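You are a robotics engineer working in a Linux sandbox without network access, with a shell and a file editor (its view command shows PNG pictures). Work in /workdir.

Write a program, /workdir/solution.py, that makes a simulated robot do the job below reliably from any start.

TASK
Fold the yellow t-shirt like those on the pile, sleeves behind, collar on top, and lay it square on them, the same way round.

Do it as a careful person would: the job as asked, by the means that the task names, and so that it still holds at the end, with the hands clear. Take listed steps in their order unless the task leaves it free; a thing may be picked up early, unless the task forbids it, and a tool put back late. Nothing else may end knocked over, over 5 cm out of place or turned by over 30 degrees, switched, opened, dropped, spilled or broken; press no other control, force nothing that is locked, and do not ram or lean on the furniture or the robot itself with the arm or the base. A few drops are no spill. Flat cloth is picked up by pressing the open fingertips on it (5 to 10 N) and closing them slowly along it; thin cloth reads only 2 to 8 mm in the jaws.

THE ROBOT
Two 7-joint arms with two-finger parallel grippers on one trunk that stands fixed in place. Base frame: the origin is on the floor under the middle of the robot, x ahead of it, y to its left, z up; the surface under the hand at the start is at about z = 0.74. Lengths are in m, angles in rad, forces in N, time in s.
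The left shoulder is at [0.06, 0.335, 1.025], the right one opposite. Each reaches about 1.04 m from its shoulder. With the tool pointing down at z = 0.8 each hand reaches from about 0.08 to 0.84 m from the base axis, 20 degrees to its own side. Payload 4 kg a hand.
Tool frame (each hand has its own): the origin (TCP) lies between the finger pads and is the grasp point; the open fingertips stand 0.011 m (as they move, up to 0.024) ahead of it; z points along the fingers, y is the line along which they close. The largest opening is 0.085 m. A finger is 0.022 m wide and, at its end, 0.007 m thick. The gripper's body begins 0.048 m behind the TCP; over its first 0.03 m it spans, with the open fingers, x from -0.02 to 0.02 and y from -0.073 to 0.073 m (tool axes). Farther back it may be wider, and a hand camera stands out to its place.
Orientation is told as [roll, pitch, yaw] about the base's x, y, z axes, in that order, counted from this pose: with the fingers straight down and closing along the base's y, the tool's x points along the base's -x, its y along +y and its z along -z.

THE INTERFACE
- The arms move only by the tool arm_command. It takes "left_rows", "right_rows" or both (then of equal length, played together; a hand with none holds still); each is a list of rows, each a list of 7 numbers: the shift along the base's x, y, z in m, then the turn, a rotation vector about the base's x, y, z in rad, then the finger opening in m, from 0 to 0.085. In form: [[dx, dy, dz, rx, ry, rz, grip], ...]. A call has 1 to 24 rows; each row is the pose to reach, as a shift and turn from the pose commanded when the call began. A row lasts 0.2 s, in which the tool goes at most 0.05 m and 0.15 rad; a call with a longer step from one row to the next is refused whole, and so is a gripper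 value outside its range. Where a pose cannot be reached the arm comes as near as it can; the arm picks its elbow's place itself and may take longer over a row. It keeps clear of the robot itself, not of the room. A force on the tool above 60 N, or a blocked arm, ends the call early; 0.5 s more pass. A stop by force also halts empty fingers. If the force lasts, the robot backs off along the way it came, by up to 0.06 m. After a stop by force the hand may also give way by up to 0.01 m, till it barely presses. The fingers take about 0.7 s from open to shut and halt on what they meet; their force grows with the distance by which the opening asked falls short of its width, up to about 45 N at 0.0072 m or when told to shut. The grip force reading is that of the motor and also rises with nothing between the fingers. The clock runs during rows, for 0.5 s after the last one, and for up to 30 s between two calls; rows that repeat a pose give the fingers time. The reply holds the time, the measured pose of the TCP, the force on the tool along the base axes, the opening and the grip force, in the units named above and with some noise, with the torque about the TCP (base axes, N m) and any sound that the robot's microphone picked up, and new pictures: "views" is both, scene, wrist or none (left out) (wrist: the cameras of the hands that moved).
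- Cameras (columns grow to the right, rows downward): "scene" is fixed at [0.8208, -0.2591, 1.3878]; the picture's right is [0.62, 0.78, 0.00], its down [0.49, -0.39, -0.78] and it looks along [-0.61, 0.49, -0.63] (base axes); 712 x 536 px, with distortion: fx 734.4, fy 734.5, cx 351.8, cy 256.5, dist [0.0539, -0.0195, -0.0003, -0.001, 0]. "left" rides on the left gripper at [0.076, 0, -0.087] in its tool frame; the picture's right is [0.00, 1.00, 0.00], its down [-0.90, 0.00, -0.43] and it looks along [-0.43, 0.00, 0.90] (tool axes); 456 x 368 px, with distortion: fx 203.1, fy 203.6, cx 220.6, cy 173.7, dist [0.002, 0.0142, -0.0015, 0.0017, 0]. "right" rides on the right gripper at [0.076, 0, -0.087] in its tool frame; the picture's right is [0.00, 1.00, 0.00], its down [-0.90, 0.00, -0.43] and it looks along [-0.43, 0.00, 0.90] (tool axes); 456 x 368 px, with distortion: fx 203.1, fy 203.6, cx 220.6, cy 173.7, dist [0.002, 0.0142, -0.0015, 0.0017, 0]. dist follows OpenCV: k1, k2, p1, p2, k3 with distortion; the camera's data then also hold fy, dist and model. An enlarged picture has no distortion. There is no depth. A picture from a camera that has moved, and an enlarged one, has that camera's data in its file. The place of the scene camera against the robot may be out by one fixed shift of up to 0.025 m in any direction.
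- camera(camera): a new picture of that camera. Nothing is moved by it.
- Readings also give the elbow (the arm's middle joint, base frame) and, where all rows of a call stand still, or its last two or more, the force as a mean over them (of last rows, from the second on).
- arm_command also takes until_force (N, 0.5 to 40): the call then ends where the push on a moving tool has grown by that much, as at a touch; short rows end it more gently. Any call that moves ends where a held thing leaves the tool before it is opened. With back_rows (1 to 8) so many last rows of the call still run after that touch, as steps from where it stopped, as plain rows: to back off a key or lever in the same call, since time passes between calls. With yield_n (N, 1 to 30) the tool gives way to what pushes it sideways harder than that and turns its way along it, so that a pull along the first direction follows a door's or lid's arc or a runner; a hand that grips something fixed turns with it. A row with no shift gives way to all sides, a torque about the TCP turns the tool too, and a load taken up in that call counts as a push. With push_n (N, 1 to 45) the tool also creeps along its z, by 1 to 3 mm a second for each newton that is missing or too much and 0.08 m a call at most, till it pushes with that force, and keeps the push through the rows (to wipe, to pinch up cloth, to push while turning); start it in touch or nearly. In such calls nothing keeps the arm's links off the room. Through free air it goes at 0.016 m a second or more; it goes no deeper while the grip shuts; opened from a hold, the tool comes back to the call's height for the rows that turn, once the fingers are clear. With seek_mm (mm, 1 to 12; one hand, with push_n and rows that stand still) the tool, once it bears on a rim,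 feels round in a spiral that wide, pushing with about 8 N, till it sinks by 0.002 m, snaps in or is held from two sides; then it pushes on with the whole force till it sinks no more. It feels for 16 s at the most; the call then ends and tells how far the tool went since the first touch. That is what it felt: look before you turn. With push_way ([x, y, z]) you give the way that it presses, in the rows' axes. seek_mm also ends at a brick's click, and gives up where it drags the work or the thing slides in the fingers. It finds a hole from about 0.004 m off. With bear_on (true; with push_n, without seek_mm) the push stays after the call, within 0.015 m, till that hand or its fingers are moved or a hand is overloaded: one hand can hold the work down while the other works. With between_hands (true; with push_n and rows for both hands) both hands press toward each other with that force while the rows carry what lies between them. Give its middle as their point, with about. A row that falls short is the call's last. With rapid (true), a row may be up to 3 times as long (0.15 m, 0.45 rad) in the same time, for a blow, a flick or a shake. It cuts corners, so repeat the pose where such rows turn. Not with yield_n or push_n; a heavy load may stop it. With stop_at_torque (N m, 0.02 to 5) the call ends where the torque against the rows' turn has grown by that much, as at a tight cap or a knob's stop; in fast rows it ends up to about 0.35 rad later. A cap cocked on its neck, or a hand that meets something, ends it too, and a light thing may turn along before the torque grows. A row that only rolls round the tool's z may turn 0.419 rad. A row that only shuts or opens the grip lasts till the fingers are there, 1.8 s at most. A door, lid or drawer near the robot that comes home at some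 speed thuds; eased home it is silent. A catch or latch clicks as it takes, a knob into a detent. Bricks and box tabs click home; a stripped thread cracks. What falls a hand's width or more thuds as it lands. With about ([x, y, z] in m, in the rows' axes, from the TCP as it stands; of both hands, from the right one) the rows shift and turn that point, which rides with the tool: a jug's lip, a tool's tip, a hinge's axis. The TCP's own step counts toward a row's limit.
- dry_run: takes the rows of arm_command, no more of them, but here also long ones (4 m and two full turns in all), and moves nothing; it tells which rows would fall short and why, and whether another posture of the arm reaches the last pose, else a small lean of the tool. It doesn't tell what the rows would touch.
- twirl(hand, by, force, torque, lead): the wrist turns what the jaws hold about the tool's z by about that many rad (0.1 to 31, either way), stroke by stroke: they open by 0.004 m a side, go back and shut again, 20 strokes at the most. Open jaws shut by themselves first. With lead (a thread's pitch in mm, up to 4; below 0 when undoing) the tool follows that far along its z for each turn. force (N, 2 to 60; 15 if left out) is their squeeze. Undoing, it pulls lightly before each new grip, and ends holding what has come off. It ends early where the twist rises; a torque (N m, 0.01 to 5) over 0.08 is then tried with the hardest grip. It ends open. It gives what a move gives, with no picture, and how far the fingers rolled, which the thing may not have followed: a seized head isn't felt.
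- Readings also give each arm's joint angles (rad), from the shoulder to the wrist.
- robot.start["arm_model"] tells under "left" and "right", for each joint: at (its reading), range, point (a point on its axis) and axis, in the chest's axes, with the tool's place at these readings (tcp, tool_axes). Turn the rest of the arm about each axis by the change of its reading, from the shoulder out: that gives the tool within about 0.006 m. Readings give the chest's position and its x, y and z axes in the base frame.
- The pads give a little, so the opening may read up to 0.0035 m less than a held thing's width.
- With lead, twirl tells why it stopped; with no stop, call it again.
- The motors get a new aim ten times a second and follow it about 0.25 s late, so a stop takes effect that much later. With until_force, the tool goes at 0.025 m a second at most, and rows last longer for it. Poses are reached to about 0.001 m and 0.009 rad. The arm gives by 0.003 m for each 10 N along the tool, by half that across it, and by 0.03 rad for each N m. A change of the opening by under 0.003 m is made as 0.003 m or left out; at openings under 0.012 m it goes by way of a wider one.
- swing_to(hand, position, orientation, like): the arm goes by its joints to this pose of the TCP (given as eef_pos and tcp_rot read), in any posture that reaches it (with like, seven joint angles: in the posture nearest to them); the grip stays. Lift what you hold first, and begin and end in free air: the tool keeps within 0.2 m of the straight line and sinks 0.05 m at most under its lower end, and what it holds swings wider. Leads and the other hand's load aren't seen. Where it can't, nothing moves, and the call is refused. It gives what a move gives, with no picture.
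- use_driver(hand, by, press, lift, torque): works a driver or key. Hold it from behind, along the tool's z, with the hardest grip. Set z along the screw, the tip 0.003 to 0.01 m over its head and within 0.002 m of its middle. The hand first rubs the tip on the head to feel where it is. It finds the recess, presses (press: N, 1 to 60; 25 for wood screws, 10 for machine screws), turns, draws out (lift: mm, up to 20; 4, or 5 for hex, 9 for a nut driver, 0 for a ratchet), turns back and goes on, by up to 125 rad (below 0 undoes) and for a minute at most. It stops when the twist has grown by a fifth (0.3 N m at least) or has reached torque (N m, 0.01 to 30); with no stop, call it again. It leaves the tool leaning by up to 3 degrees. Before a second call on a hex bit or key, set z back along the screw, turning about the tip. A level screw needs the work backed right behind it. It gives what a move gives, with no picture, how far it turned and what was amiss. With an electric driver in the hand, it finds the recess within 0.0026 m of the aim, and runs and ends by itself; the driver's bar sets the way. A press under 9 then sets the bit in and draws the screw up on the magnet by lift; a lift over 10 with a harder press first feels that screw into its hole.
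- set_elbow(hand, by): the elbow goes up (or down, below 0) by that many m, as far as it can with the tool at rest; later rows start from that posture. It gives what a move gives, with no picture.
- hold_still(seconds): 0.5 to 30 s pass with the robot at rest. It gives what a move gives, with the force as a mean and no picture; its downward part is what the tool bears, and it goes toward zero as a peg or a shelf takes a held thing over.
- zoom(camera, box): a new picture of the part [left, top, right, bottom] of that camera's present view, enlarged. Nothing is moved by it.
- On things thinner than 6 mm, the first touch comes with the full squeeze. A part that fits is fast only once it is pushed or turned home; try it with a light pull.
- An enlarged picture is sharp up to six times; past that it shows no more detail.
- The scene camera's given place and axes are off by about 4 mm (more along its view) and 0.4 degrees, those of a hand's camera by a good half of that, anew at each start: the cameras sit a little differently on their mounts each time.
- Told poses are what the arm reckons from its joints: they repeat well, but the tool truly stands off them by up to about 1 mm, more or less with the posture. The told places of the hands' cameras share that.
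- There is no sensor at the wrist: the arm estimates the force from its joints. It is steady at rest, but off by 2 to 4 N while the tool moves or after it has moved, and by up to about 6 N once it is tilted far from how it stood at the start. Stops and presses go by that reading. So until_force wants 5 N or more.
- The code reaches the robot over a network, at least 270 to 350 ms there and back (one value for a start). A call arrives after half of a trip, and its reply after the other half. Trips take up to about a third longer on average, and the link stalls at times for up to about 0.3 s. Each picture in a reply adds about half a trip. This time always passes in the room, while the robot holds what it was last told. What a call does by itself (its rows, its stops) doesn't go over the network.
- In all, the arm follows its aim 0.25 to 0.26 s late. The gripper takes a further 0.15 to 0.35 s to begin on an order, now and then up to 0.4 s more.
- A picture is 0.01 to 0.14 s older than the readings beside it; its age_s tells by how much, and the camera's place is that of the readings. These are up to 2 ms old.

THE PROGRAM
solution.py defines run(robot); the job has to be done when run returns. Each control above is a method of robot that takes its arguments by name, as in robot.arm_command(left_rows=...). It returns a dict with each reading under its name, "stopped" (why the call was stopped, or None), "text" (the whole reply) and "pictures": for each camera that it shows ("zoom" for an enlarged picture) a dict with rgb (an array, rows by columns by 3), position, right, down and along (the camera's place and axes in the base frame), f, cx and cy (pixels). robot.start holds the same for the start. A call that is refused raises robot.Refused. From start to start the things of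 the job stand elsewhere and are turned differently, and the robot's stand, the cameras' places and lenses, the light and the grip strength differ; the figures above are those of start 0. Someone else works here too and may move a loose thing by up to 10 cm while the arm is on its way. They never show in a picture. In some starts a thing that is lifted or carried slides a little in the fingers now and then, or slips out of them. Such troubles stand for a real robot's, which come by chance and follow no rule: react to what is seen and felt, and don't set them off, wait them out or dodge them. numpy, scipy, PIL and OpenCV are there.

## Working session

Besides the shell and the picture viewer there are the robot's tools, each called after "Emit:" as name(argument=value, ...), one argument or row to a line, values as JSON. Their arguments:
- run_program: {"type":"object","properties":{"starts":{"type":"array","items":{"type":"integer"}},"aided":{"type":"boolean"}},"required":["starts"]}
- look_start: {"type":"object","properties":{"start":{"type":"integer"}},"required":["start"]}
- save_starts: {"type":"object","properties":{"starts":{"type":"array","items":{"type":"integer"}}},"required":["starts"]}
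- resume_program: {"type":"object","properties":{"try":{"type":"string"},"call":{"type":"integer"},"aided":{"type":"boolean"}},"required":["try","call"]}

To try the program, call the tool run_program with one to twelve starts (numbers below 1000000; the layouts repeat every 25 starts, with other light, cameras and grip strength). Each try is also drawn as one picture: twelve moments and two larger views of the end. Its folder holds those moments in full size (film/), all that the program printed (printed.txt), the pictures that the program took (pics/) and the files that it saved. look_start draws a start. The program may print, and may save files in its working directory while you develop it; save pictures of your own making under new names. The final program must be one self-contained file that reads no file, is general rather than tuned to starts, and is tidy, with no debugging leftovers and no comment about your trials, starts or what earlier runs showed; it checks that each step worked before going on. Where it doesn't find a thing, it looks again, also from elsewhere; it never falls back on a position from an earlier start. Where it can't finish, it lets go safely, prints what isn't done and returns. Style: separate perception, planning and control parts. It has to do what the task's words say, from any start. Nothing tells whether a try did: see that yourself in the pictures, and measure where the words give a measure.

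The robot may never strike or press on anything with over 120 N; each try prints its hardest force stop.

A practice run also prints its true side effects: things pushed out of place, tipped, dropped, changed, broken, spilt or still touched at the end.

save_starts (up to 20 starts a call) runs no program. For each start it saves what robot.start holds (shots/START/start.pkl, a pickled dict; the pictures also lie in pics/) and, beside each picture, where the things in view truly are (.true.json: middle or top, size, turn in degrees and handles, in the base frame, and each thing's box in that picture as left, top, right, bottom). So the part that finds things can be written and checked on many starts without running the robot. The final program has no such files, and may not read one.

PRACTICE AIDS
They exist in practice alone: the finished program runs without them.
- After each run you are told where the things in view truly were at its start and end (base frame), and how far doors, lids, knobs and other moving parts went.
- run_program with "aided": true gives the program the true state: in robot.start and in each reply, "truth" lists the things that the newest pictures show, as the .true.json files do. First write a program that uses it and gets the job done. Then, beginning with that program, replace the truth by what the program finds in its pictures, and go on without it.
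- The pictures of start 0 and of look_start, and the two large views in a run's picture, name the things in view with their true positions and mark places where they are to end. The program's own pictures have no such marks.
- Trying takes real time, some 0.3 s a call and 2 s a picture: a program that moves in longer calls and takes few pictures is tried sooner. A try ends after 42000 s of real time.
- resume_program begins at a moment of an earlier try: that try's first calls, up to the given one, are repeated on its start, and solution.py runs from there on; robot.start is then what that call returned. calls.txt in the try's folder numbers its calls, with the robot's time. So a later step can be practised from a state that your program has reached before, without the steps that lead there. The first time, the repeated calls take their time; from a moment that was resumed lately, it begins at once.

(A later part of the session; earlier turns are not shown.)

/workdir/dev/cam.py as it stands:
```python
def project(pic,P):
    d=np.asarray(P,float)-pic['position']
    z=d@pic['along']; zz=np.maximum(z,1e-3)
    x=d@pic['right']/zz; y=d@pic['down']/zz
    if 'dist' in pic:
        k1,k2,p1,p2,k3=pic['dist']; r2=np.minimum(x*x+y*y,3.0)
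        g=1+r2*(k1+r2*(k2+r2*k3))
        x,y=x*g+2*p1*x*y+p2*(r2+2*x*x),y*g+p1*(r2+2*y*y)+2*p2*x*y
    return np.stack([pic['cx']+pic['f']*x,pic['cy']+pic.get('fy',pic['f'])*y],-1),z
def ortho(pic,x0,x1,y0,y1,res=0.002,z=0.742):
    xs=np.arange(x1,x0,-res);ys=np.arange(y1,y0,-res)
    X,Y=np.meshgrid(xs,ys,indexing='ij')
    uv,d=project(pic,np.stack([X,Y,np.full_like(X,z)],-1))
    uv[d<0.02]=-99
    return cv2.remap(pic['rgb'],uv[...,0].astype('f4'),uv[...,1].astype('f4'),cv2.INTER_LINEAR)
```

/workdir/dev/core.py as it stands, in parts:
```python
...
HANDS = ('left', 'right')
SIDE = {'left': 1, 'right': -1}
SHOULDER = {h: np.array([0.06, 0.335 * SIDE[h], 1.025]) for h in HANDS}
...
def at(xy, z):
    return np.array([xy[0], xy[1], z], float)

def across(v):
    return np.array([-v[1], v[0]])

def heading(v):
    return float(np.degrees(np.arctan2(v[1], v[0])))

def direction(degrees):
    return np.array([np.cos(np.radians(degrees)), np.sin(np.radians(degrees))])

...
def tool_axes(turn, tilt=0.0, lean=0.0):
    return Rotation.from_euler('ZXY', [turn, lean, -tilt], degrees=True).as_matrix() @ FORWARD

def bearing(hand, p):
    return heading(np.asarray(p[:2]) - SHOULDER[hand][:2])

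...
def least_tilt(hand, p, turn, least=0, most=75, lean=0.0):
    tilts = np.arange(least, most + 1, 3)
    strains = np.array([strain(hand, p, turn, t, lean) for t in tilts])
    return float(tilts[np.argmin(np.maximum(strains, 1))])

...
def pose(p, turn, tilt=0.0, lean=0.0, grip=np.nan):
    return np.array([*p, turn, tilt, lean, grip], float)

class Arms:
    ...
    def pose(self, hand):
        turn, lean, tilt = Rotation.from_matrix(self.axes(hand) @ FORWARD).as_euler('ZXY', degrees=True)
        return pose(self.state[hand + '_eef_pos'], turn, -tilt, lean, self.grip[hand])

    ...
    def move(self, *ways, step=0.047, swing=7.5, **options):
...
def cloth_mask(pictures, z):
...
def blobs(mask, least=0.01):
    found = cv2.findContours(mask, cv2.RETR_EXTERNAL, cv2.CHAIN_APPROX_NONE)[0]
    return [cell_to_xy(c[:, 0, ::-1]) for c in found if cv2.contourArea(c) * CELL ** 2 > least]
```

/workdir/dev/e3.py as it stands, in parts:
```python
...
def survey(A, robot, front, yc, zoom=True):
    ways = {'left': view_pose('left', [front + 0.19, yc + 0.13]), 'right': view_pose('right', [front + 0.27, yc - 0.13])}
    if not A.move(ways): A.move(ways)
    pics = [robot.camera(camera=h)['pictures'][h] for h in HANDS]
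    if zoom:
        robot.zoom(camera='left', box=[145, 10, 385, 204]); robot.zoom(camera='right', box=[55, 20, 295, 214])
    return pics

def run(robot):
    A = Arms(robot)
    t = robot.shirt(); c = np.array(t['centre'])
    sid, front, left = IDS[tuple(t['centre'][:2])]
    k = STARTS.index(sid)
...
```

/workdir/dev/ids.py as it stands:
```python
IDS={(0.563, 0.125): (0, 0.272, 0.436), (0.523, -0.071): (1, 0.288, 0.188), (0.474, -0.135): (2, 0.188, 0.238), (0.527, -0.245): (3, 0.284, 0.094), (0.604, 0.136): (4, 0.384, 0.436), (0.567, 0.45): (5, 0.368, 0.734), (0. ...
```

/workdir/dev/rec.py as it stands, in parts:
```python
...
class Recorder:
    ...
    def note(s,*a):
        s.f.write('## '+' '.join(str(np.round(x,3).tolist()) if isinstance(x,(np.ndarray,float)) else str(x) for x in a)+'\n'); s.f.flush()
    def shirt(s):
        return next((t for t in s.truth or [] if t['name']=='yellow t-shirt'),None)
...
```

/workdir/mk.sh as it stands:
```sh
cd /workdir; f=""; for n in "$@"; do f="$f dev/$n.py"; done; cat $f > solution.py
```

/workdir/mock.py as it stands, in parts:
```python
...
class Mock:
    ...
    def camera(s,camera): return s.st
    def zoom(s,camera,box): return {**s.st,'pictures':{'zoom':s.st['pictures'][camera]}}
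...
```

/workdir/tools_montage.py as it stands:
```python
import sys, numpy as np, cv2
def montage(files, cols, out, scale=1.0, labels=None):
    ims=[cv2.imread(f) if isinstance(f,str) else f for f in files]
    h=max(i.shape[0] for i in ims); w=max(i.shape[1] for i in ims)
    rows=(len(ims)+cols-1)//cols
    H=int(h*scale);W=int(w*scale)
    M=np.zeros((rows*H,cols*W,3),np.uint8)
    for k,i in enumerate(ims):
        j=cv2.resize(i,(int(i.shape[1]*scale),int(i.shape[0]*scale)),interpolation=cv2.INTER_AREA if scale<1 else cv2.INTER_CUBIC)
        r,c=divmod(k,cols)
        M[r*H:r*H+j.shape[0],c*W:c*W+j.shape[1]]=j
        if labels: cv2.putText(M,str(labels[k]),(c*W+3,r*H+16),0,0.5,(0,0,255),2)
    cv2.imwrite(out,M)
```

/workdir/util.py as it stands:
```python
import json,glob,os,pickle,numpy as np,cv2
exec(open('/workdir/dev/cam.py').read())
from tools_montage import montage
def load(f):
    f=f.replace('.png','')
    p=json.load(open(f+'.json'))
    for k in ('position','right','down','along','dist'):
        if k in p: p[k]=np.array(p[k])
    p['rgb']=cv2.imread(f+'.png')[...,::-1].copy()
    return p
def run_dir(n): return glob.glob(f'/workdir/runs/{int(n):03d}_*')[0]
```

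View /workdir/tmp/a.png

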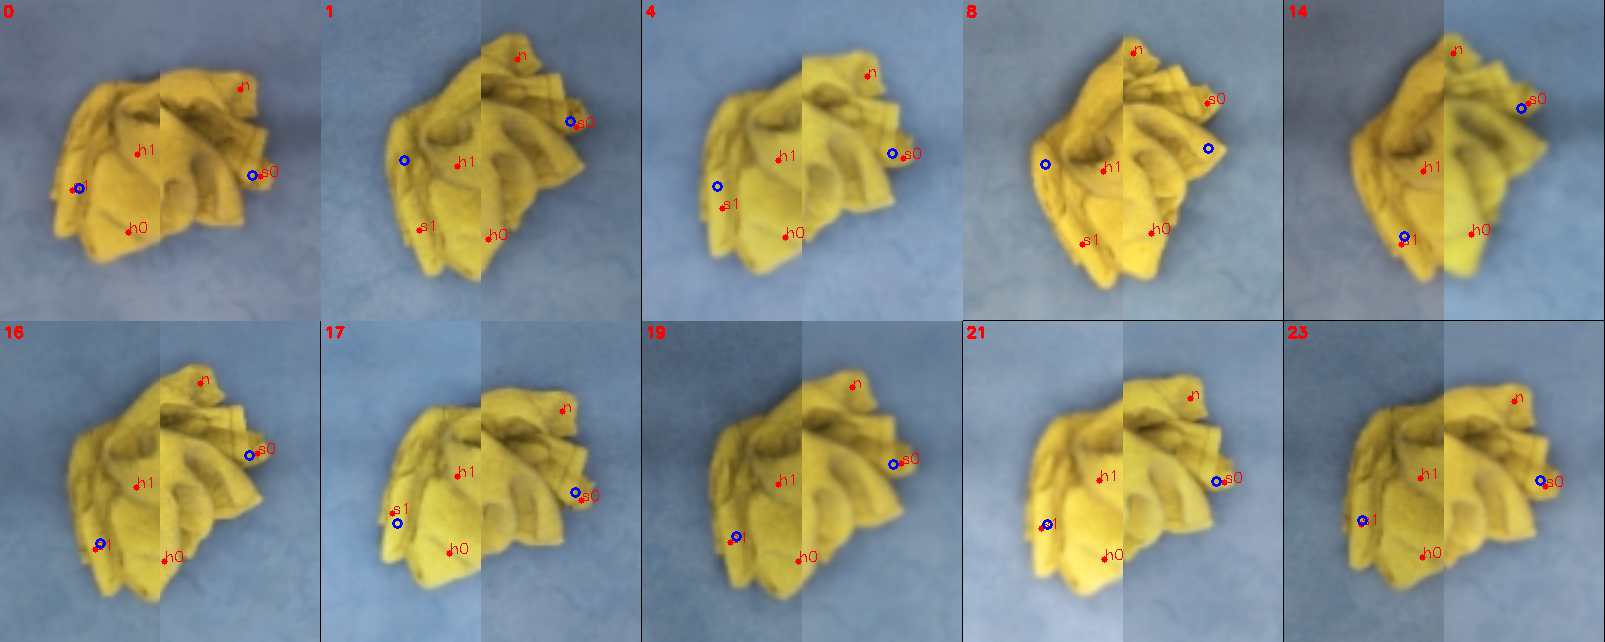

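```bash
cd /workdir; cut -c1-200 runs/006_start0/log.txt | grep -v "^   T\|camera\|zoom" | head -70; python - <<'E'
import pickle,numpy as np
for i in range(25):
    st=pickle.load(open(f'shots/{i}/start.pkl','rb'))
    print(i,*[ (np.round(st[h+'_eef_pos'],2).tolist(),np.round(st[h+'_joint angles'],1).tolist()) for h in ('left','right')])
print([(j['range']) for j in st['arm_model']['left']['joints']] if 'joints' in st['arm_model']['left'] else st['arm_model']['left'])
E
```

```text
1 [11s 3.9] arm_command {'left_rows': 8, 'right_rows': 8}
   l [0.3958, 0.2336, 1.1133] [0, 0, 180] F[0.6, -1.4, 1.0] o0.0852 0.1 q[1.5, 0.3, 1.6, 1.6, -0.3, 1.6, 0.1]
   r [0.5253, -0.1383, 1.0323] [0, 0, 180] F[0.7, 0.4, -0.3] o0.0852 0.0 q[1.0, 0.7, 1.3, 1.3, -0.7, 1.6, 0.1]
2 [17s 5.9] arm_command {'left_rows': 6, 'right_rows': 6}
   l [0.5136, 0.2553, 1.2395] [0, 9, 180] F[0.2, -1.8, -0.8] o0.0852 0.0 q[0.8, 0.4, 1.4, 0.9, -0.5, 1.9, 0.2]
   r [0.5132, -0.0062, 1.2395] [0, 21, -180] F[0.8, 0.0, -1.9] o0.0852 0.2 q[1.2, 0.6, 1.4, 0.7, -0.6, 1.8, -0.3]
## tips {'right': array([0.54734076, 0.03288685]), 'left': array([0.53465808, 0.2054545 ])}
## P [0.535, 0.205, 0.765, 94.203, -12.0, 0.0, 0.045] [0.547, 0.033, 0.765, -75.797, -12.0, 0.0, 0.045]
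7 [37s 11.9] arm_command {'left_rows': 13, 'right_rows': 13}
   l [0.5339, 0.2051, 0.9254] [0, -12, -86] F[-0.4, -0.6, -1.0] o0.0452 0.0 q[0.9, 0.8, 1.4, 1.6, -1.0, 1.5, -1.0]
   r [0.5473, 0.0331, 0.9249] [0, -12, 104] F[1.2, 1.0, 0.3] o0.0452 0.0 q[1.0, 1.0, 1.3, 1.2, -1.1, 1.6, -1.3]
8 [94s 14.0] arm_command {'left_rows': 6, 'right_rows': 6}
   l [0.5354, 0.2054, 0.7683] [0, -12, -86] F[-0.5, -1.3, 6.6] o0.0452 0.7 q[0.7, 1.0, 1.0, 1.8, -1.2, 1.1, -0.8]
   r [0.5472, 0.0332, 0.7665] [0, -12, 105] F[0.1, 0.8, 3.9] o0.0452 0.5 q[1.0, 1.2, 1.2, 1.3, -1.3, 1.4, -1.1]
9 [276s 16.4] arm_command {'left_rows': 1, 'right_rows': 1}
   l [0.5367, 0.2052, 0.7706] [0, -12, -86] F[0.3, -0.7, 8.7] o0.0077 40.1 q[0.7, 1.0, 1.0, 1.8, -1.2, 1.1, -0.8]
   r [0.5489, 0.0332, 0.7689] [-1, -12, 105] F[2.4, 1.5, 5.7] o0.0044 44.5 q[1.0, 1.2, 1.2, 1.3, -1.3, 1.4, -1.1]
10 [526s 20.5] arm_command {'left_rows': 16, 'right_rows': 16}
   l [0.6307, 0.2069, 1.0948] [0, 9, 173] F[1.3, -0.8, -1.3] o0.0065 35.2 q[0.6, 0.6, 0.9, 1.0, -0.5, 1.5, 0.2]
   r [0.6299, -0.094, 1.0968] [0, 9, -167] F[-0.6, 0.4, -1.6] o0.0044 45.3 q[0.8, 0.8, 1.2, 0.8, -0.8, 1.7, 0.2]
11 [661s 23.1] arm_command {'left_rows': 3, 'right_rows': 3, 'until_force': 5}
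   l [0.6305, 0.2408, 1.0967] [0, 9, 175] F[1.0, -0.3, -0.3] o0.0065 35.2 q[0.6, 0.6, 0.9, 1.0, -0.5, 1.5, 0.2]
   r [0.6307, -0.1282, 1.0983] [0, 9, -168] F[1.3, 1.5, -0.3] o0.0044 44.9 q[0.8, 0.8, 1.2, 0.9, -0.8, 1.7, 0.2]
   ! stopped in row 2 (right hand): the force on the tool changed by as much as was asked; the commanded pose now lies on the row's line, as far along as the tool got
## half 0.185 tension 0.9
12 [812s 26.4] arm_command {'left_rows': 11, 'right_rows': 11}
   l [0.3422, 0.2288, 0.7854] [0, 1, 168] F[2.2, 0.6, 2.4] o0.0065 35.0 q[0.8, 0.5, 0.6, 2.3, -0.8, 0.4, 0.7]
   r [0.3419, -0.1167, 0.7844] [0, 0, -157] F[1.1, -0.3, -2.3] o0.0044 44.4 q[1.3, 0.8, 1.0, 2.2, -1.0, 0.8, 0.8]
13 [896s 29.0] arm_command {'left_rows': 9, 'right_rows': 9}
   l [0.3428, 0.228, 0.9346] [0, 1, 168] F[0.8, -0.6, -3.0] o0.0405 0.1 q[1.2, 0.2, 1.0, 2.2, -0.2, 0.9, 0.1]
   r [0.3415, -0.1167, 0.9346] [0, 0, -157] F[0.9, -0.1, -0.2] o0.0405 0.0 q[1.6, 0.5, 1.4, 2.0, -0.6, 1.1, 0.4]
14 [909s 31.6] arm_command {'left_rows': 8, 'right_rows': 8}
   l [0.4614, 0.1864, 1.2396] [-1, 9, -180] F[0.7, -0.6, -1.1] o0.0852 0.2 q[1.1, 0.3, 1.1, 1.0, -0.2, 1.8, -0.1]
   r [0.543, -0.0731, 1.2401] [0, 17, 180] F[1.0, 0.9, -0.9] o0.0852 0.0 q[1.1, 0.6, 1.4, 0.7, -0.7, 1.9, -0.1]
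## P [0.592, 0.257, 0.763, 1.368, 0.0, 0.0, 0.045] [0.6, -0.048, 0.763, 1.368, 0.0, 0.0, 0.045]
19 [925s 37.0] arm_command {'left_rows': 8, 'right_rows': 8}
   l [0.592, 0.2562, 0.9236] [1, 0, -179] F[-0.6, -1.8, 0.5] o0.0449 0.0 q[0.6, 0.8, 0.9, 1.4, -0.6, 1.3, 0.3]
   r [0.5986, -0.0481, 0.9235] [0, 1, -179] F[0.4, 0.2, -0.4] o0.0452 0.0 q[0.9, 1.0, 1.2, 1.1, -0.9, 1.5, 0.0]
20 [946s 39.1] arm_command {'left_rows': 6, 'right_rows': 6}
   l [0.5929, 0.257, 0.7645] [0, 0, -179] F[0.6, 0.2, 4.4] o0.0449 0.5 q[0.6, 1.0, 0.8, 1.5, -0.8, 1.0, 0.4]
   r [0.5996, -0.0487, 0.7643] [0, 0, -178] F[1.5, 1.7, 2.3] o0.0456 0.5 q[0.9, 1.2, 1.1, 1.2, -1.0, 1.3, 0.1]
21 [1043s 42.0] arm_command {'left_rows': 1, 'right_rows': 1}
   l [0.5933, 0.253, 0.7667] [0, 0, -179] F[0.2, -4.2, 4.6] o0.0036 44.9 q[0.6, 1.0, 0.8, 1.5, -0.8, 1.0, 0.4]
   r [0.5997, -0.0442, 0.7666] [-1, 0, -178] F[-0.5, 5.9, 3.8] o0.0036 44.6 q[0.9, 1.2, 1.1, 1.2, -1.0, 1.3, 0.1]
22 [1157s 45.5] arm_command {'left_rows': 13, 'right_rows': 13}
   l [0.4995, 0.2027, 1.2952] [0, 15, 170] F[1.1, -3.5, -0.3] o0.0036 45.2 q[0.8, 0.3, 1.0, 0.8, -0.4, 1.9, 0.1]
   r [0.5004, -0.0922, 1.2962] [0, 21, -163] F[1.5, 4.2, -2.6] o0.0036 44.4 q[1.2, 0.4, 1.4, 0.8, -0.6, 1.8, 0.1]
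24 [1212s 47.8] arm_command {'left_rows': 2, 'right_rows': 2, 'until_force': 5}
   l [0.4997, 0.2097, 1.2973] [0, 15, 170] F[0.7, -6.3, 0.9] o0.0036 44.6 q[0.8, 0.3, 1.0, 0.8, -0.4, 1.9, 0.1]
   r [0.4998, -0.0983, 1.2963] [0, 20, -163] F[0.4, 5.7, -2.3] o0.0036 45.2 q[1.2, 0.4, 1.4, 0.8, -0.6, 1.9, 0.2]
   ! stopped in row 1 (right hand): the force on the tool changed by as much as was asked; the commanded pose now lies on the row's line, as far along as the tool got
## half 0.154 tension 5.995
25 [1322s 52.3] arm_command {'left_rows': 18, 'right_rows': 18}
   l [0.8129, 0.2007, 0.7779] [-1, 15, 174] F[0.3, -2.7, 0.2] o0.0036 45.2 q[0.4, 1.2, 0.7, 0.8, -0.8, 1.1, 0.2]
   r [0.8123, -0.0881, 0.7773] [1, 18, -169] F[-0.5, 1.6, -1.0] o0.0036 44.7 q[0.6, 1.3, 1.0, 0.7, -1.0, 1.1, 0.2]
26 [1361s 55.8] arm_command {'left_rows': 9, 'right_rows': 9}
   l [0.8324, 0.2016, 0.9256] [-1, 15, 174] F[1.3, -0.7, -0.2] o0.0405 0.0 q[0.3, 1.2, 0.7, 0.2, -0.7, 1.5, 0.0]
   r [0.8312, -0.0906, 0.926] [0, 19, -169] F[1.0, 0.5, -1.2] o0.0405 0.0 q[0.3, 1.3, 1.1, 0.0, -1.0, 1.5, -0.1]
27 [1371s 59.9] arm_command {'left_rows': 11, 'right_rows': 11}
   l [0.4617, 0.1865, 1.24] [0, 9, 180] F[0.6, -0.9, 0.9] o0.0852 0.0 q[1.0, 0.2, 0.9, 1.0, -0.2, 1.8, -0.2]
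   r [0.5438, -0.0733, 1.2391] [0, 17, -180] F[0.7, 0.4, -0.2] o0.0848 0.0 q[1.1, 0.6, 1.4, 0.7, -0.7, 1.8, -0.1]
0 ([0.4, 0.23, 1.11], [0.0, 0.1, -0.3, 1.5, 0.0, 1.5, 2.8]) ([0.53, -0.14, 1.03], [0.0, 0.6, -0.7, 1.3, 0.4, 1.4, 2.5])
1 ([0.38, 0.03, 1.02], [0.7, 0.3, -0.1, 1.5, 0.0, 1.3, 2.4]) ([0.43, -0.33, 1.1], [2.1, -0.6, 1.4, 1.6, 0.6, 1.6, 2.5])
2 ([0.45, 0.08, 1.08], [0.4, 0.4, -0.3, 1.3, 0.1, 1.5, 2.5]) ([0.45, -0.31, 1.07], [-0.9, 0.6, -1.5, 1.5, 0.6, 1.6, 2.5])
3 ([0.38, -0.01, 1.06], [0.8, 0.4, 0.0, 1.4, -0.0, 1.4, 2.3]) ([0.45, -0.44, 1.07], [0.5, 0.4, 1.2, 1.5, -0.3, 1.5, -2.5])
4 ([0.52, 0.29, 1.02], [-0.4, 0.5, -0.8, 1.4, 0.4, 1.4, 2.7]) ([0.54, -0.09, 1.01], [0.2, 0.6, -0.5, 1.2, 0.3, 1.4, 2.5])
5 ([0.47, 0.61, 1.02], [-0.3, 0.5, 0.5, 1.3, -0.2, 1.4, -2.4]) ([0.37, 0.04, 0.99], [0.9, 0.5, 0.0, 1.5, -0.0, 1.2, 2.3])
6 ([0.49, 0.23, 1.05], [-0.5, 0.6, -1.2, 1.4, 0.6, 1.5, 2.4]) ([0.51, -0.19, 1.04], [-0.2, 0.5, -0.9, 1.4, 0.4, 1.4, 2.5])
7 ([0.37, 0.03, 1.02], [0.7, 0.3, -0.1, 1.5, 0.0, 1.3, 2.3]) ([0.43, -0.33, 1.06], [2.1, -0.7, 1.4, 1.7, 0.7, 1.6, 2.4])
8 ([0.43, 0.15, 1.06], [-0.2, 0.4, -1.0, 1.5, 0.3, 1.4, 2.4]) ([0.43, -0.17, 1.07], [-0.2, 0.3, -0.8, 1.5, 0.2, 1.4, 2.5])
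9 ([0.45, 0.08, 1.03], [0.3, 0.4, -0.5, 1.4, 0.2, 1.3, 2.4]) ([0.42, -0.34, 1.09], [2.0, -0.7, 1.3, 1.6, 0.6, 1.7, 2.4])
10 ([0.45, 0.07, 1.1], [0.4, 0.4, -0.3, 1.2, 0.1, 1.5, 2.5]) ([0.44, -0.31, 1.07], [-0.9, 0.6, -1.6, 1.6, 0.6, 1.6, 2.5])
11 ([0.45, 0.09, 1.04], [0.3, 0.4, -0.4, 1.4, 0.2, 1.4, 2.5]) ([0.48, -0.38, 1.05], [0.7, 0.5, 1.3, 1.6, -0.4, 1.4, -2.6])
12 ([0.49, 0.24, 1.06], [-0.2, 0.4, -0.5, 1.4, 0.2, 1.4, 2.8]) ([0.42, -0.19, 1.11], [-0.3, 0.3, -0.9, 1.4, 0.2, 1.5, 2.6])
13 ([0.37, 0.03, 1.04], [0.4, 0.3, -0.4, 1.5, 0.2, 1.3, 2.2]) ([0.5, -0.41, 1.05], [0.5, 0.5, 1.2, 1.4, -0.5, 1.5, -2.5])
14 ([0.43, 0.15, 1.11], [0.0, 0.3, -0.6, 1.4, 0.2, 1.5, 2.5]) ([0.51, -0.2, 1.01], [-0.2, 0.5, -0.8, 1.4, 0.4, 1.3, 2.5])
15 ([0.38, 0.03, 1.02], [0.4, 0.4, -0.5, 1.5, 0.2, 1.3, 2.2]) ([0.44, -0.44, 1.05], [0.4, 0.3, 1.0, 1.6, -0.2, 1.4, -2.6])
16 ([0.45, 0.11, 1.11], [0.2, 0.3, -0.4, 1.3, 0.1, 1.6, 2.5]) ([0.41, -0.36, 1.11], [1.9, -0.6, 1.3, 1.6, 0.6, 1.7, 2.5])
17 ([0.49, 0.23, 1.02], [-0.3, 0.5, -0.9, 1.5, 0.4, 1.3, 2.6]) ([0.45, -0.11, 1.11], [0.2, 0.4, -0.5, 1.3, 0.2, 1.6, 2.5])
18 ([0.54, 0.02, 1.09], [0.5, 0.7, -0.1, 0.7, 0.1, 1.7, 2.5]) ([0.47, -0.42, 1.11], [0.6, 0.4, 1.2, 1.4, -0.4, 1.6, -2.5])
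19 ([0.51, 0.2, 1.02], [-0.1, 0.5, -0.7, 1.4, 0.3, 1.3, 2.6]) ([0.49, -0.24, 1.03], [-0.5, 0.5, -1.1, 1.5, 0.5, 1.4, 2.5])
20 ([0.45, 0.1, 1.05], [0.2, 0.4, -0.6, 1.4, 0.2, 1.4, 2.4]) ([0.45, -0.3, 1.05], [-0.8, 0.6, -1.5, 1.6, 0.6, 1.5, 2.4])
21 ([0.45, 0.31, 1.08], [-0.8, 0.7, -1.7, 1.5, 0.7, 1.7, 2.4]) ([0.43, -0.15, 1.11], [0.0, 0.3, -0.6, 1.4, 0.2, 1.5, 2.6])
22 ([0.5, 0.22, 1.05], [-0.2, 0.4, -0.7, 1.4, 0.3, 1.4, 2.6]) ([0.46, -0.29, 1.05], [-0.8, 0.6, -1.5, 1.6, 0.6, 1.5, 2.4])
23 ([0.49, 0.23, 1.05], [-0.0, 0.4, -0.4, 1.4, 0.1, 1.4, 2.8]) ([0.5, -0.2, 1.05], [-0.2, 0.5, -0.8, 1.4, 0.4, 1.4, 2.5])
24 ([0.51, 0.19, 1.04], [-0.1, 0.5, -0.6, 1.4, 0.3, 1.4, 2.6]) ([0.5, -0.22, 1.05], [-0.4, 0.6, -1.1, 1.4, 0.5, 1.5, 2.5])
{'at': [-0.1042, 0.46792, -0.64263, 1.36642, 0.27786, 1.39714, 2.60735], 'range': [[-3.05433, 3.05433], [-2.19911, 2.19911], [-3.05433, 3.05433], [0.03491, 2.53073], [-3.05433, 3.05433], [-2.04204, 2.04204], [-3.05433, 3.05433]], 'point': [[0.06, 0.33, -0.1284], [0.0594, 0.3353, 0.0], [0.1531, 0.3516, 0.1878], [0.2446, 0.356, 0.3773], [0.4185, 0.246, 0.3431], [0.5082, 0.1928, 0.3248], [0.5082, 0.1926, 0.1573]], 'axis': [[0.0, 0.0, -1.0], [-0.104, 0.9946, 0.0], [0.4485, 0.0469, 0.8925], [0.4488, 0.8518, -0.2703], [0.8479, -0.5014, -0.1724], [0.509, 0.8608, -0.0001], [0.0003, -0.0003, -1.0]], 'slides': [False, False, False, False, False, False, False], 'tcp': [0.5082, 0.1925, 0.0153], 'tool_axes': [[-1.0, -0.0003, -0.0003], [-0.0003, 1.0, -0.0003], [0.0003, -0.0003, -1.0]]}
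```

```bash
cd /workdir; cat > dev/e4.py <<'E'

def view_pose(hand, xy, z=1.24, least=9, turn=0):
    p = at(xy, z)
    return pose(p, turn, least_tilt(hand, p, turn, least), 0, 0.085)

def swing(A, hand, p):
    rot = Rotation.from_matrix(tool_axes(*p[3:6]) @ np.diag([-1.0, 1, -1])).as_euler('xyz')
    like = [-np.radians(bearing(hand, p)), 0.4, 0, 1.1, 0, 1.6, 0]
    try:
        A.state = A.robot.swing_to(hand=hand, position=[float(v) for v in p[:3]], orientation=[float(v) for v in rot], like=[float(v) for v in like])
        return True
    except A.robot.Refused as e:
        note('refused', str(e)); print('refused', hand, str(e)[:150]); return False

def pair(c, half, z, least=0, grip=0.0):
    o = {}
    for h in HANDS:
        p = at([c[0], c[1] + SIDE[h] * half], z)
        turn = 0.6 * bearing(h, p)
        o[h] = pose(p, turn, least_tilt(h, p, turn, least), 0, grip)
    return o

def radial(h, p, least=0, turn=None):
    turn = bearing(h, p) if turn is None else turn
    return pose(p, turn, least_tilt(h, p, turn, least, 90), 0, 0.0)

def run(robot):
    A = Arms(robot)
    t = robot.shirt(); c = np.array(t['centre'])
    sid, front, left = IDS[tuple(t['centre'][:2])]
    V = {'left': view_pose('left', [0.5, 0.25], least=15), 'right': view_pose('right', [0.5, -0.4], least=15)}
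    order = HANDS if robot.start['right_eef_pos'][1] < -0.2 else HANDS[::-1]
    for h in order: swing(A, h, V[h])
    for h in HANDS: robot.camera(camera=h)
    r = robot.camera(camera='right')
    piles = sorted([t for t in r['truth'] if 'folded' in t['name']], key=lambda t: -t['centre'][2])
    t = piles[0]; pc = np.array(t['centre'][:2]); f = direction(t['yaw'] + 90); l = across(f)
    note('pile', piles)
    A.move({'right': view_pose('right', pc - f * 0.04, 1.10, 21, heading(f))})
    robot.camera(camera='right'); robot.zoom(camera='right', box=[130, 50, 310, 195])
    yc = float(np.clip(0, max(pc[1] + 0.40, left - 0.5), left - 0.28))
    xh = max(0.83, front + 0.52)
    ok = [A.move(pair([0.5, yc], 0.16, 1.29, 15))]
    ok.append(A.move(pair([0.32, yc], 0.16, 1.27, 15), pair([0.50, yc], 0.16, 1.10, 6), pair([xh, yc], 0.16, 0.92)))
    ok.append(A.move({h: radial(h, at([xh - 0.24, yc + SIDE[h] * 0.09], 1.04), 30) for h in HANDS}))
    def over(a, z):
        o = {}
        for h in HANDS:
            p = at(pc + f * a + l * SIDE[h] * 0.09, z)
            o[h] = radial(h, p, 30) if h == 'left' else radial(h, p, 15, bearing(h, p) + 30)
        return o
    miss = []
    for a, z in ((0.12, 1.03), (-0.11, 0.82)):
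        W = over(a, z)
        A.move(W); A.move(W)
        miss.append([round(float(np.linalg.norm(A.pose(h)[:3] - W[h][:3])), 3) for h in HANDS] + [round(float(np.linalg.norm(A.pose('left')[:3] - SHOULDER['left'])), 3)])
    print(sid, len(piles), t['centre'], t['yaw'] + 90, t['foot_top_z'], ok, miss)
E
sh mk.sh core ids e4 rec; python -c "import solution"
```

```text
(no output)
```

Emit:
run_program(
  starts=[1,2,3,4,5,6,7,8,9,11,13,18],
  aided=true,
)

```text
start 1: the program ran to its end; ended at 17 s after 5 calls; force stops 0; side effects: none; picture: runs/007_start1/film.png
truly, at the start (base frame, m): yellow t-shirt middle [0.523, -0.071, 0.775], its own corners (two of the hem, then the upper outer ends) [[0.444, -0.078, 0.742], [0.517, -0.047, 0.742], [0.556, -0.166, 0.741], [0.453, -0.009, 0.743]], the middle of its top edge [0.624, -0.107, 0.742], 18% lying open
truly, at the end (base frame, m): yellow t-shirt middle [0.523, -0.071, 0.775], its own corners (two of the hem, then the upper outer ends) [[0.444, -0.078, 0.742], [0.517, -0.047, 0.742], [0.556, -0.166, 0.741], [0.453, -0.009, 0.743]], the middle of its top edge [0.624, -0.107, 0.742], 18% lying open
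Traceback (most recent call last):
  File "solution.py", line 262, in run
    try: _run(rec)
         ~~~~^^^^^
  File "solution.py", line 207, in run
    t = piles[0]; pc = np.array(t['centre'][:2]); f = direction(t['yaw'] + 90); l = across(f)
        ~~~~~^^^
IndexError: list index out of range

start 2: the program ran to its end; ended at 18 s after 5 calls; force stops 0; side effects: none; picture: runs/007_start2/film.png
truly, at the start (base frame, m): yellow t-shirt middle [0.474, -0.135, 0.775], its own corners (two of the hem, then the upper outer ends) [[0.395, -0.122, 0.742], [0.474, -0.11, 0.742], [0.482, -0.235, 0.741], [0.422, -0.057, 0.743]], the middle of its top edge [0.562, -0.195, 0.742], 18% lying open; folded yellow t-shirt middle [0.426, -0.615, 0.771], turned -103.0 degrees; folded yellow t-shirt middle [0.436, -0.617, 0.75], turned -106.0 degrees
truly, at the end (base frame, m): yellow t-shirt middle [0.474, -0.135, 0.775], its own corners (two of the hem, then the upper outer ends) [[0.395, -0.122, 0.742], [0.474, -0.11, 0.742], [0.482, -0.235, 0.741], [0.422, -0.057, 0.743]], the middle of its top edge [0.562, -0.195, 0.742], 18% lying open
Traceback (most recent call last):
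  File "solution.py", line 262, in run
    try: _run(rec)
         ~~~~^^^^^
  File "solution.py", line 207, in run
    t = piles[0]; pc = np.array(t['centre'][:2]); f = direction(t['yaw'] + 90); l = across(f)
        ~~~~~^^^
IndexError: list index out of range

start 3: the program ran to its end; ended at 19 s after 5 calls; force stops 0; side effects: none; picture: runs/007_start3/film.png
truly, at the start (base frame, m): yellow t-shirt middle [0.527, -0.245, 0.775], its own corners (two of the hem, then the upper outer ends) [[0.449, -0.266, 0.742], [0.516, -0.224, 0.742], [0.575, -0.334, 0.741], [0.447, -0.196, 0.743]], the middle of its top edge [0.631, -0.264, 0.742], 18% lying open
truly, at the end (base frame, m): yellow t-shirt middle [0.527, -0.245, 0.775], its own corners (two of the hem, then the upper outer ends) [[0.449, -0.266, 0.742], [0.516, -0.224, 0.742], [0.575, -0.334, 0.741], [0.447, -0.196, 0.743]], the middle of its top edge [0.631, -0.264, 0.742], 18% lying open
Traceback (most recent call last):
  File "solution.py", line 262, in run
    try: _run(rec)
         ~~~~^^^^^
  File "solution.py", line 207, in run
    t = piles[0]; pc = np.array(t['centre'][:2]); f = direction(t['yaw'] + 90); l = across(f)
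        ~~~~~^^^
IndexError: list index out of range

start 4: the program ran to its end; ended at 19 s after 5 calls; force stops 0; side effects: none; picture: runs/007_start4/film.png
truly, at the start (base frame, m): yellow t-shirt middle [0.604, 0.136, 0.775], its own corners (two of the hem, then the upper outer ends) [[0.526, 0.153, 0.742], [0.604, 0.16, 0.742], [0.606, 0.035, 0.741], [0.555, 0.216, 0.743]], the middle of its top edge [0.688, 0.071, 0.742], 18% lying open
truly, at the end (base frame, m): yellow t-shirt middle [0.604, 0.136, 0.775], its own corners (two of the hem, then the upper outer ends) [[0.526, 0.153, 0.742], [0.604, 0.16, 0.742], [0.606, 0.035, 0.741], [0.555, 0.216, 0.743]], the middle of its top edge [0.688, 0.071, 0.742], 18% lying open
Traceback (most recent call last):
  File "solution.py", line 262, in run
    try: _run(rec)
         ~~~~^^^^^
  File "solution.py", line 207, in run
    t = piles[0]; pc = np.array(t['centre'][:2]); f = direction(t['yaw'] + 90); l = across(f)
        ~~~~~^^^
IndexError: list index out of range

start 5: the program ran to its end; ended at 16 s after 5 calls; force stops 0; side effects: none; picture: runs/007_start5/film.png
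truly, at the start (base frame, m): yellow t-shirt middle [0.567, 0.45, 0.775], its own corners (two of the hem, then the upper outer ends) [[0.488, 0.458, 0.742], [0.565, 0.474, 0.742], [0.581, 0.35, 0.741], [0.51, 0.524, 0.743]], the middle of its top edge [0.659, 0.395, 0.742], 18% lying open; folded yellow t-shirt middle [0.679, -0.139, 0.771], turned -95.0 degrees; folded yellow t-shirt middle [0.688, -0.141, 0.75], turned -98.0 degrees
truly, at the end (base frame, m): yellow t-shirt middle [0.567, 0.45, 0.775], its own corners (two of the hem, then the upper outer ends) [[0.488, 0.458, 0.742], [0.565, 0.474, 0.742], [0.581, 0.35, 0.741], [0.51, 0.524, 0.743]], the middle of its top edge [0.659, 0.395, 0.742], 18% lying open
Traceback (most recent call last):
  File "solution.py", line 262, in run
    try: _run(rec)
         ~~~~^^^^^
  File "solution.py", line 207, in run
    t = piles[0]; pc = np.array(t['centre'][:2]); f = direction(t['yaw'] + 90); l = across(f)
        ~~~~~^^^
IndexError: list index out of range

start 6: the program ran to its end; ended at 18 s after 5 calls; force stops 0; side effects: none; picture: runs/007_start6/film.png
truly, at the start (base frame, m): yellow t-shirt middle [0.621, -0.036, 0.775], its own corners (two of the hem, then the upper outer ends) [[0.55, 0.001, 0.742], [0.628, -0.013, 0.742], [0.597, -0.134, 0.741], [0.595, 0.054, 0.743]], the middle of its top edge [0.686, -0.12, 0.742], 18% lying open
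truly, at the end (base frame, m): yellow t-shirt middle [0.621, -0.036, 0.775], its own corners (two of the hem, then the upper outer ends) [[0.55, 0.001, 0.742], [0.628, -0.013, 0.742], [0.597, -0.134, 0.741], [0.595, 0.054, 0.743]], the middle of its top edge [0.686, -0.12, 0.742], 18% lying open
Traceback (most recent call last):
  File "solution.py", line 262, in run
    try: _run(rec)
         ~~~~^^^^^
  File "solution.py", line 207, in run
    t = piles[0]; pc = np.array(t['centre'][:2]); f = direction(t['yaw'] + 90); l = across(f)
        ~~~~~^^^
IndexError: list index out of range

start 7: the program ran to its end; ended at 17 s after 5 calls; force stops 0; side effects: none; picture: runs/007_start7/film.png
truly, at the start (base frame, m): yellow t-shirt middle [0.398, -0.117, 0.775], its own corners (two of the hem, then the upper outer ends) [[0.327, -0.08, 0.742], [0.405, -0.094, 0.742], [0.373, -0.215, 0.741], [0.373, -0.026, 0.743]], the middle of its top edge [0.462, -0.202, 0.742], 18% lying open; folded yellow t-shirt middle [0.536, -0.659, 0.771], turned -76.0 degrees
truly, at the end (base frame, m): yellow t-shirt middle [0.398, -0.117, 0.775], its own corners (two of the hem, then the upper outer ends) [[0.327, -0.08, 0.742], [0.405, -0.094, 0.742], [0.373, -0.215, 0.741], [0.373, -0.026, 0.743]], the middle of its top edge [0.462, -0.202, 0.742], 18% lying open
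Traceback (most recent call last):
  File "solution.py", line 262, in run
    try: _run(rec)
         ~~~~^^^^^
  File "solution.py", line 207, in run
    t = piles[0]; pc = np.array(t['centre'][:2]); f = direction(t['yaw'] + 90); l = across(f)
        ~~~~~^^^
IndexError: list index out of range

start 8: the program ran to its end; ended at 18 s after 5 calls; force stops 0; side effects: none; picture: runs/007_start8/film.png
truly, at the start (base frame, m): yellow t-shirt middle [0.43, 0.047, 0.775], its own corners (two of the hem, then the upper outer ends) [[0.356, 0.019, 0.742], [0.418, 0.067, 0.742], [0.486, -0.037, 0.741], [0.346, 0.088, 0.743]], the middle of its top edge [0.536, 0.037, 0.742], 18% lying open
truly, at the end (base frame, m): yellow t-shirt middle [0.43, 0.047, 0.775], its own corners (two of the hem, then the upper outer ends) [[0.356, 0.019, 0.742], [0.418, 0.067, 0.742], [0.486, -0.037, 0.741], [0.346, 0.088, 0.743]], the middle of its top edge [0.536, 0.037, 0.742], 18% lying open
Traceback (most recent call last):
  File "solution.py", line 262, in run
    try: _run(rec)
         ~~~~^^^^^
  File "solution.py", line 207, in run
    t = piles[0]; pc = np.array(t['centre'][:2]); f = direction(t['yaw'] + 90); l = across(f)
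        ~~~~~^^^
IndexError: list index out of range

start 9: the program ran to its end; ended at 18 s after 5 calls; force stops 0; side effects: none; picture: runs/007_start9/film.png
truly, at the start (base frame, m): yellow t-shirt middle [0.532, -0.112, 0.775], its own corners (two of the hem, then the upper outer ends) [[0.456, -0.137, 0.742], [0.52, -0.091, 0.742], [0.585, -0.198, 0.741], [0.449, -0.067, 0.743]], the middle of its top edge [0.637, -0.126, 0.742], 18% lying open
truly, at the end (base frame, m): yellow t-shirt middle [0.532, -0.112, 0.775], its own corners (two of the hem, then the upper outer ends) [[0.456, -0.137, 0.742], [0.52, -0.091, 0.742], [0.585, -0.198, 0.741], [0.449, -0.067, 0.743]], the middle of its top edge [0.637, -0.126, 0.742], 18% lying open
Traceback (most recent call last):
  File "solution.py", line 262, in run
    try: _run(rec)
         ~~~~^^^^^
  File "solution.py", line 207, in run
    t = piles[0]; pc = np.array(t['centre'][:2]); f = direction(t['yaw'] + 90); l = across(f)
        ~~~~~^^^
IndexError: list index out of range

start 11: the program ran to its end; ended at 19 s after 5 calls; force stops 0; side effects: none; picture: runs/007_start11/film.png
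truly, at the start (base frame, m): yellow t-shirt middle [0.485, -0.164, 0.775], its own corners (two of the hem, then the upper outer ends) [[0.405, -0.166, 0.742], [0.48, -0.14, 0.742], [0.512, -0.261, 0.741], [0.418, -0.098, 0.743]], the middle of its top edge [0.583, -0.206, 0.742], 18% lying open; folded yellow t-shirt middle [0.454, -0.663, 0.771], turned -78.0 degrees; folded yellow t-shirt middle [0.465, -0.65, 0.75], turned -81.0 degrees
truly, at the end (base frame, m): yellow t-shirt middle [0.485, -0.164, 0.775], its own corners (two of the hem, then the upper outer ends) [[0.405, -0.166, 0.742], [0.48, -0.14, 0.742], [0.512, -0.261, 0.741], [0.418, -0.098, 0.743]], the middle of its top edge [0.583, -0.206, 0.742], 18% lying open
Traceback (most recent call last):
  File "solution.py", line 262, in run
    try: _run(rec)
         ~~~~^^^^^
  File "solution.py", line 207, in run
    t = piles[0]; pc = np.array(t['centre'][:2]); f = direction(t['yaw'] + 90); l = across(f)
        ~~~~~^^^
IndexError: list index out of range

start 13: the program ran to its end; ended at 19 s after 5 calls; force stops 0; side effects: none; picture: runs/007_start13/film.png
truly, at the start (base frame, m): yellow t-shirt middle [0.473, -0.043, 0.775], its own corners (two of the hem, then the upper outer ends) [[0.393, -0.048, 0.742], [0.467, -0.019, 0.742], [0.503, -0.139, 0.741], [0.404, 0.021, 0.743]], the middle of its top edge [0.572, -0.082, 0.742], 18% lying open; folded yellow t-shirt middle [0.517, -0.749, 0.771], turned -60.0 degrees; folded yellow t-shirt middle [0.523, -0.74, 0.75], turned -62.0 degrees
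truly, at the end (base frame, m): yellow t-shirt middle [0.473, -0.043, 0.775], its own corners (two of the hem, then the upper outer ends) [[0.393, -0.048, 0.742], [0.467, -0.019, 0.742], [0.503, -0.139, 0.741], [0.404, 0.021, 0.743]], the middle of its top edge [0.572, -0.082, 0.742], 18% lying open
Traceback (most recent call last):
  File "solution.py", line 262, in run
    try: _run(rec)
         ~~~~^^^^^
  File "solution.py", line 207, in run
    t = piles[0]; pc = np.array(t['centre'][:2]); f = direction(t['yaw'] + 90); l = across(f)
        ~~~~~^^^
IndexError: list index out of range

start 18: the program ran to its end; ended at 19 s after 5 calls; force stops 0; side effects: none; picture: runs/007_start18/film.png
truly, at the start (base frame, m): yellow t-shirt middle [0.621, -0.224, 0.775], its own corners (two of the hem, then the upper outer ends) [[0.541, -0.226, 0.742], [0.616, -0.2, 0.742], [0.648, -0.321, 0.741], [0.554, -0.158, 0.743]], the middle of its top edge [0.719, -0.266, 0.742], 18% lying open
truly, at the end (base frame, m): yellow t-shirt middle [0.621, -0.224, 0.775], its own corners (two of the hem, then the upper outer ends) [[0.541, -0.226, 0.742], [0.616, -0.2, 0.742], [0.648, -0.321, 0.741], [0.554, -0.158, 0.743]], the middle of its top edge [0.719, -0.266, 0.742], 18% lying open
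Traceback (most recent call last):
  File "solution.py", line 262, in run
    try: _run(rec)
         ~~~~^^^^^
  File "solution.py", line 207, in run
    t = piles[0]; pc = np.array(t['centre'][:2]); f = direction(t['yaw'] + 90); l = across(f)
        ~~~~~^^^
IndexError: list index out of range
```

```bash
cd /workdir; cut -c1-200 runs/007_start13/log.txt | head -24; python - <<'E'
import pickle
for s in (1,13):
  c=pickle.load(open(f'runs/007_start{s}/calls.pkl','rb'))
  for n,k,r,t in c: print(n,[ (x['name'],x.get('centre')) for x in r.get('truth',[])])
E
ls runs/007_start13/pics; python - <<'E'
from util import *
ims=[]
for s in (1,5,13,18):
    for f in sorted(glob.glob(f'runs/007_start{s}/pics/*.png'))[3:5]: ims.append(cv2.imread(f))
montage(ims,4,'tmp/a.png',0.8)
E
```

```text
1 [23s 8.1] swing_to {'hand': 'left', 'position': [0.5, 0.25, 1.24], 'orientation': [0.0, 0.2617993877991496, 3.141592653589793], 'like': [0.19083110272126197, 0.4, 0.0, 1.1, 0.0, 1.6, 0.0]}
   l [0.4998, 0.2501, 1.2403] [0, 15, -180] F[-0.7, -1.7, 0.0] o0.0852 0.1 q[0.2, 0.2, -0.1, 1.1, 0.1, 1.6, -0.2]
   r [0.5023, -0.4121, 1.0539] [0, 0, 0] F[0.6, 3.2, -1.5] o0.0852 0.1 q[0.5, 0.5, 1.2, 1.4, -0.5, 1.5, -2.5]
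   T [[0.393, -0.048, 0.742], [0.467, -0.019, 0.742], [0.503, -0.139, 0.741], [0.404, 0.021, 0.743]] n[0.572, -0.082, 0.742] open0.18 top0.871
2 [52s 17.1] swing_to {'hand': 'right', 'position': [0.5, -0.4, 1.24], 'orientation': [0.0, 0.2617993877991496, 3.141592653589793], 'like': [0.14666649379719301, 0.4, 0.0, 1.1, 0.0, 1.6, 0.0]}
   l [0.4999, 0.2499, 1.2399] [0, 15, -180] F[-0.8, -2.0, 0.0] o0.0852 0.0 q[0.2, 0.2, -0.1, 1.1, 0.1, 1.6, -0.2]
   r [0.4999, -0.4002, 1.2399] [0, 15, 180] F[-0.9, 0.8, -0.8] o0.0852 0.0 q[0.0, 0.2, 0.3, 1.1, -0.1, 1.6, 0.2]
   T [[0.393, -0.048, 0.742], [0.467, -0.019, 0.742], [0.503, -0.139, 0.741], [0.404, 0.021, 0.743]] n[0.572, -0.082, 0.742] open0.18 top0.871
3 [55s None] camera {'camera': 'left'}
   T [[0.393, -0.048, 0.742], [0.467, -0.019, 0.742], [0.503, -0.139, 0.741], [0.404, 0.021, 0.743]] n[0.572, -0.082, 0.742] open0.18 top0.871
4 [58s None] camera {'camera': 'right'}
   T [[0.393, -0.048, 0.742], [0.467, -0.019, 0.742], [0.503, -0.139, 0.741], [0.404, 0.021, 0.743]] n[0.572, -0.082, 0.742] open0.18 top0.871
5 [61s None] camera {'camera': 'right'}
   T [[0.393, -0.048, 0.742], [0.467, -0.019, 0.742], [0.503, -0.139, 0.741], [0.404, 0.021, 0.743]] n[0.572, -0.082, 0.742] open0.18 top0.871
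Traceback (most recent call last):
  File "solution.py", line 262, in run
    try: _run(rec)
         ~~~~^^^^^
  File "solution.py", line 207, in run
    t = piles[0]; pc = np.array(t['centre'][:2]); f = direction(t['yaw'] + 90); l = across(f)
        ~~~~~^^^
IndexError: list index out of range
swing_to [('yellow t-shirt', [0.523, -0.071, 0.775])]
swing_to [('yellow t-shirt', [0.523, -0.071, 0.775])]
camera [('yellow t-shirt', [0.523, -0.071, 0.775])]
camera [('yellow t-shirt', [0.523, -0.071, 0.775])]
camera [('yellow t-shirt', [0.523, -0.071, 0.775])]
swing_to [('yellow t-shirt', [0.473, -0.043, 0.775]), ('folded yellow t-shirt', [0.517, -0.749, 0.771]), ('folded yellow t-shirt', [0.523, -0.74, 0.75])]
swing_to [('yellow t-shirt', [0.473, -0.043, 0.775])]
camera [('yellow t-shirt', [0.473, -0.043, 0.775])]
camera [('yellow t-shirt', [0.473, -0.043, 0.775])]
camera [('yellow t-shirt', [0.473, -0.043, 0.775])]
000_left.json
000_left.png
000_right.json
000_right.png
000_scene.json
000_scene.png
005_left.json
005_left.png
006_right.json
006_right.png
007_right.json
007_right.png
```

View /workdir/tmp/a.png

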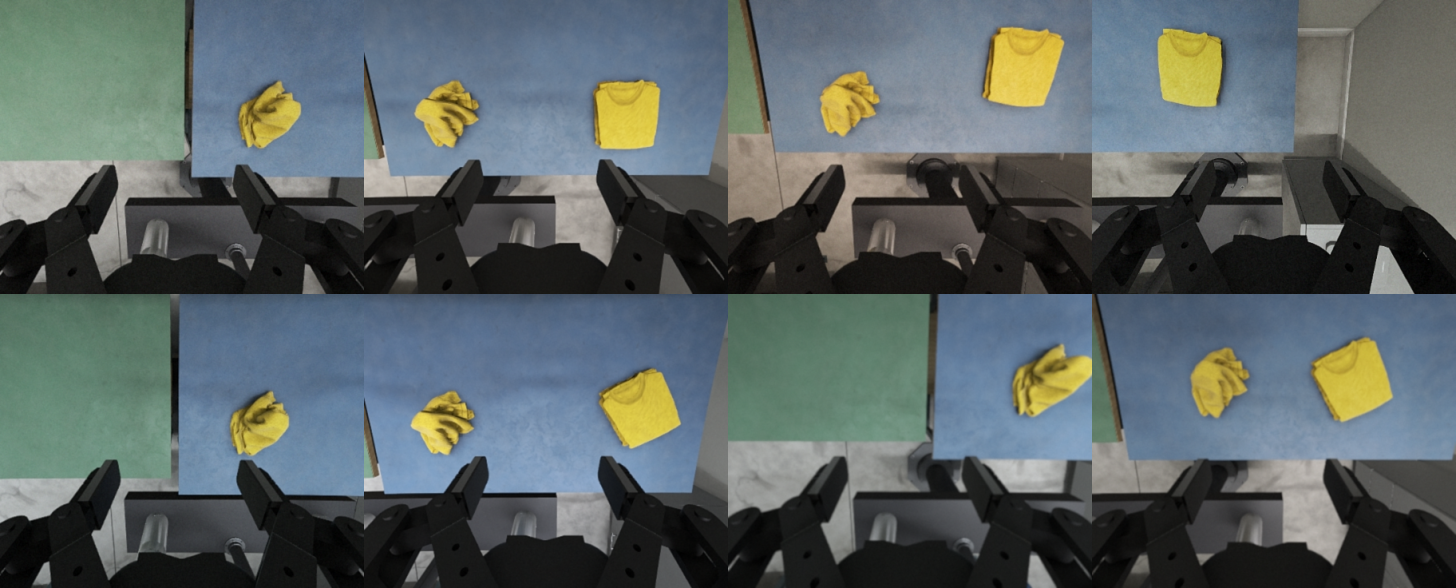

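```bash
cd /workdir; python - <<'E'
s=open('dev/e4.py').read()
a=s.index("    for h in HANDS: robot.camera(camera=h)"); b=s.index("    A.move({'right': view_pose('right', pc")
s=s[:a]+'''    pics = [robot.camera(camera=h)['pictures'][h] for h in HANDS]
    best = None
    for p in pics:
        for b in blobs(cloth_mask([p], 0.778), 0.04):
            rect = cv2.minAreaRect(b.astype('f4'))
            fill = cv2.contourArea(b.astype('f4')) / (rect[1][0] * rect[1][1])
            if best is None or fill > best[0]: best = fill, rect
    pc = np.array(best[1][0]); f = direction((best[1][2] + 45) % 90 - 45); l = across(f)
'''+s[b:]
s=s.replace("print(sid, len(piles), t['centre'], t['yaw'] + 90, t['foot_top_z'], ok, miss)","print(np.round(pc,3), round(heading(f)), ok, miss)")
open('dev/e4.py','w').write(s)
E
sh mk.sh core ids e4 rec; python -c "import solution"
```

```text
(no output)
```

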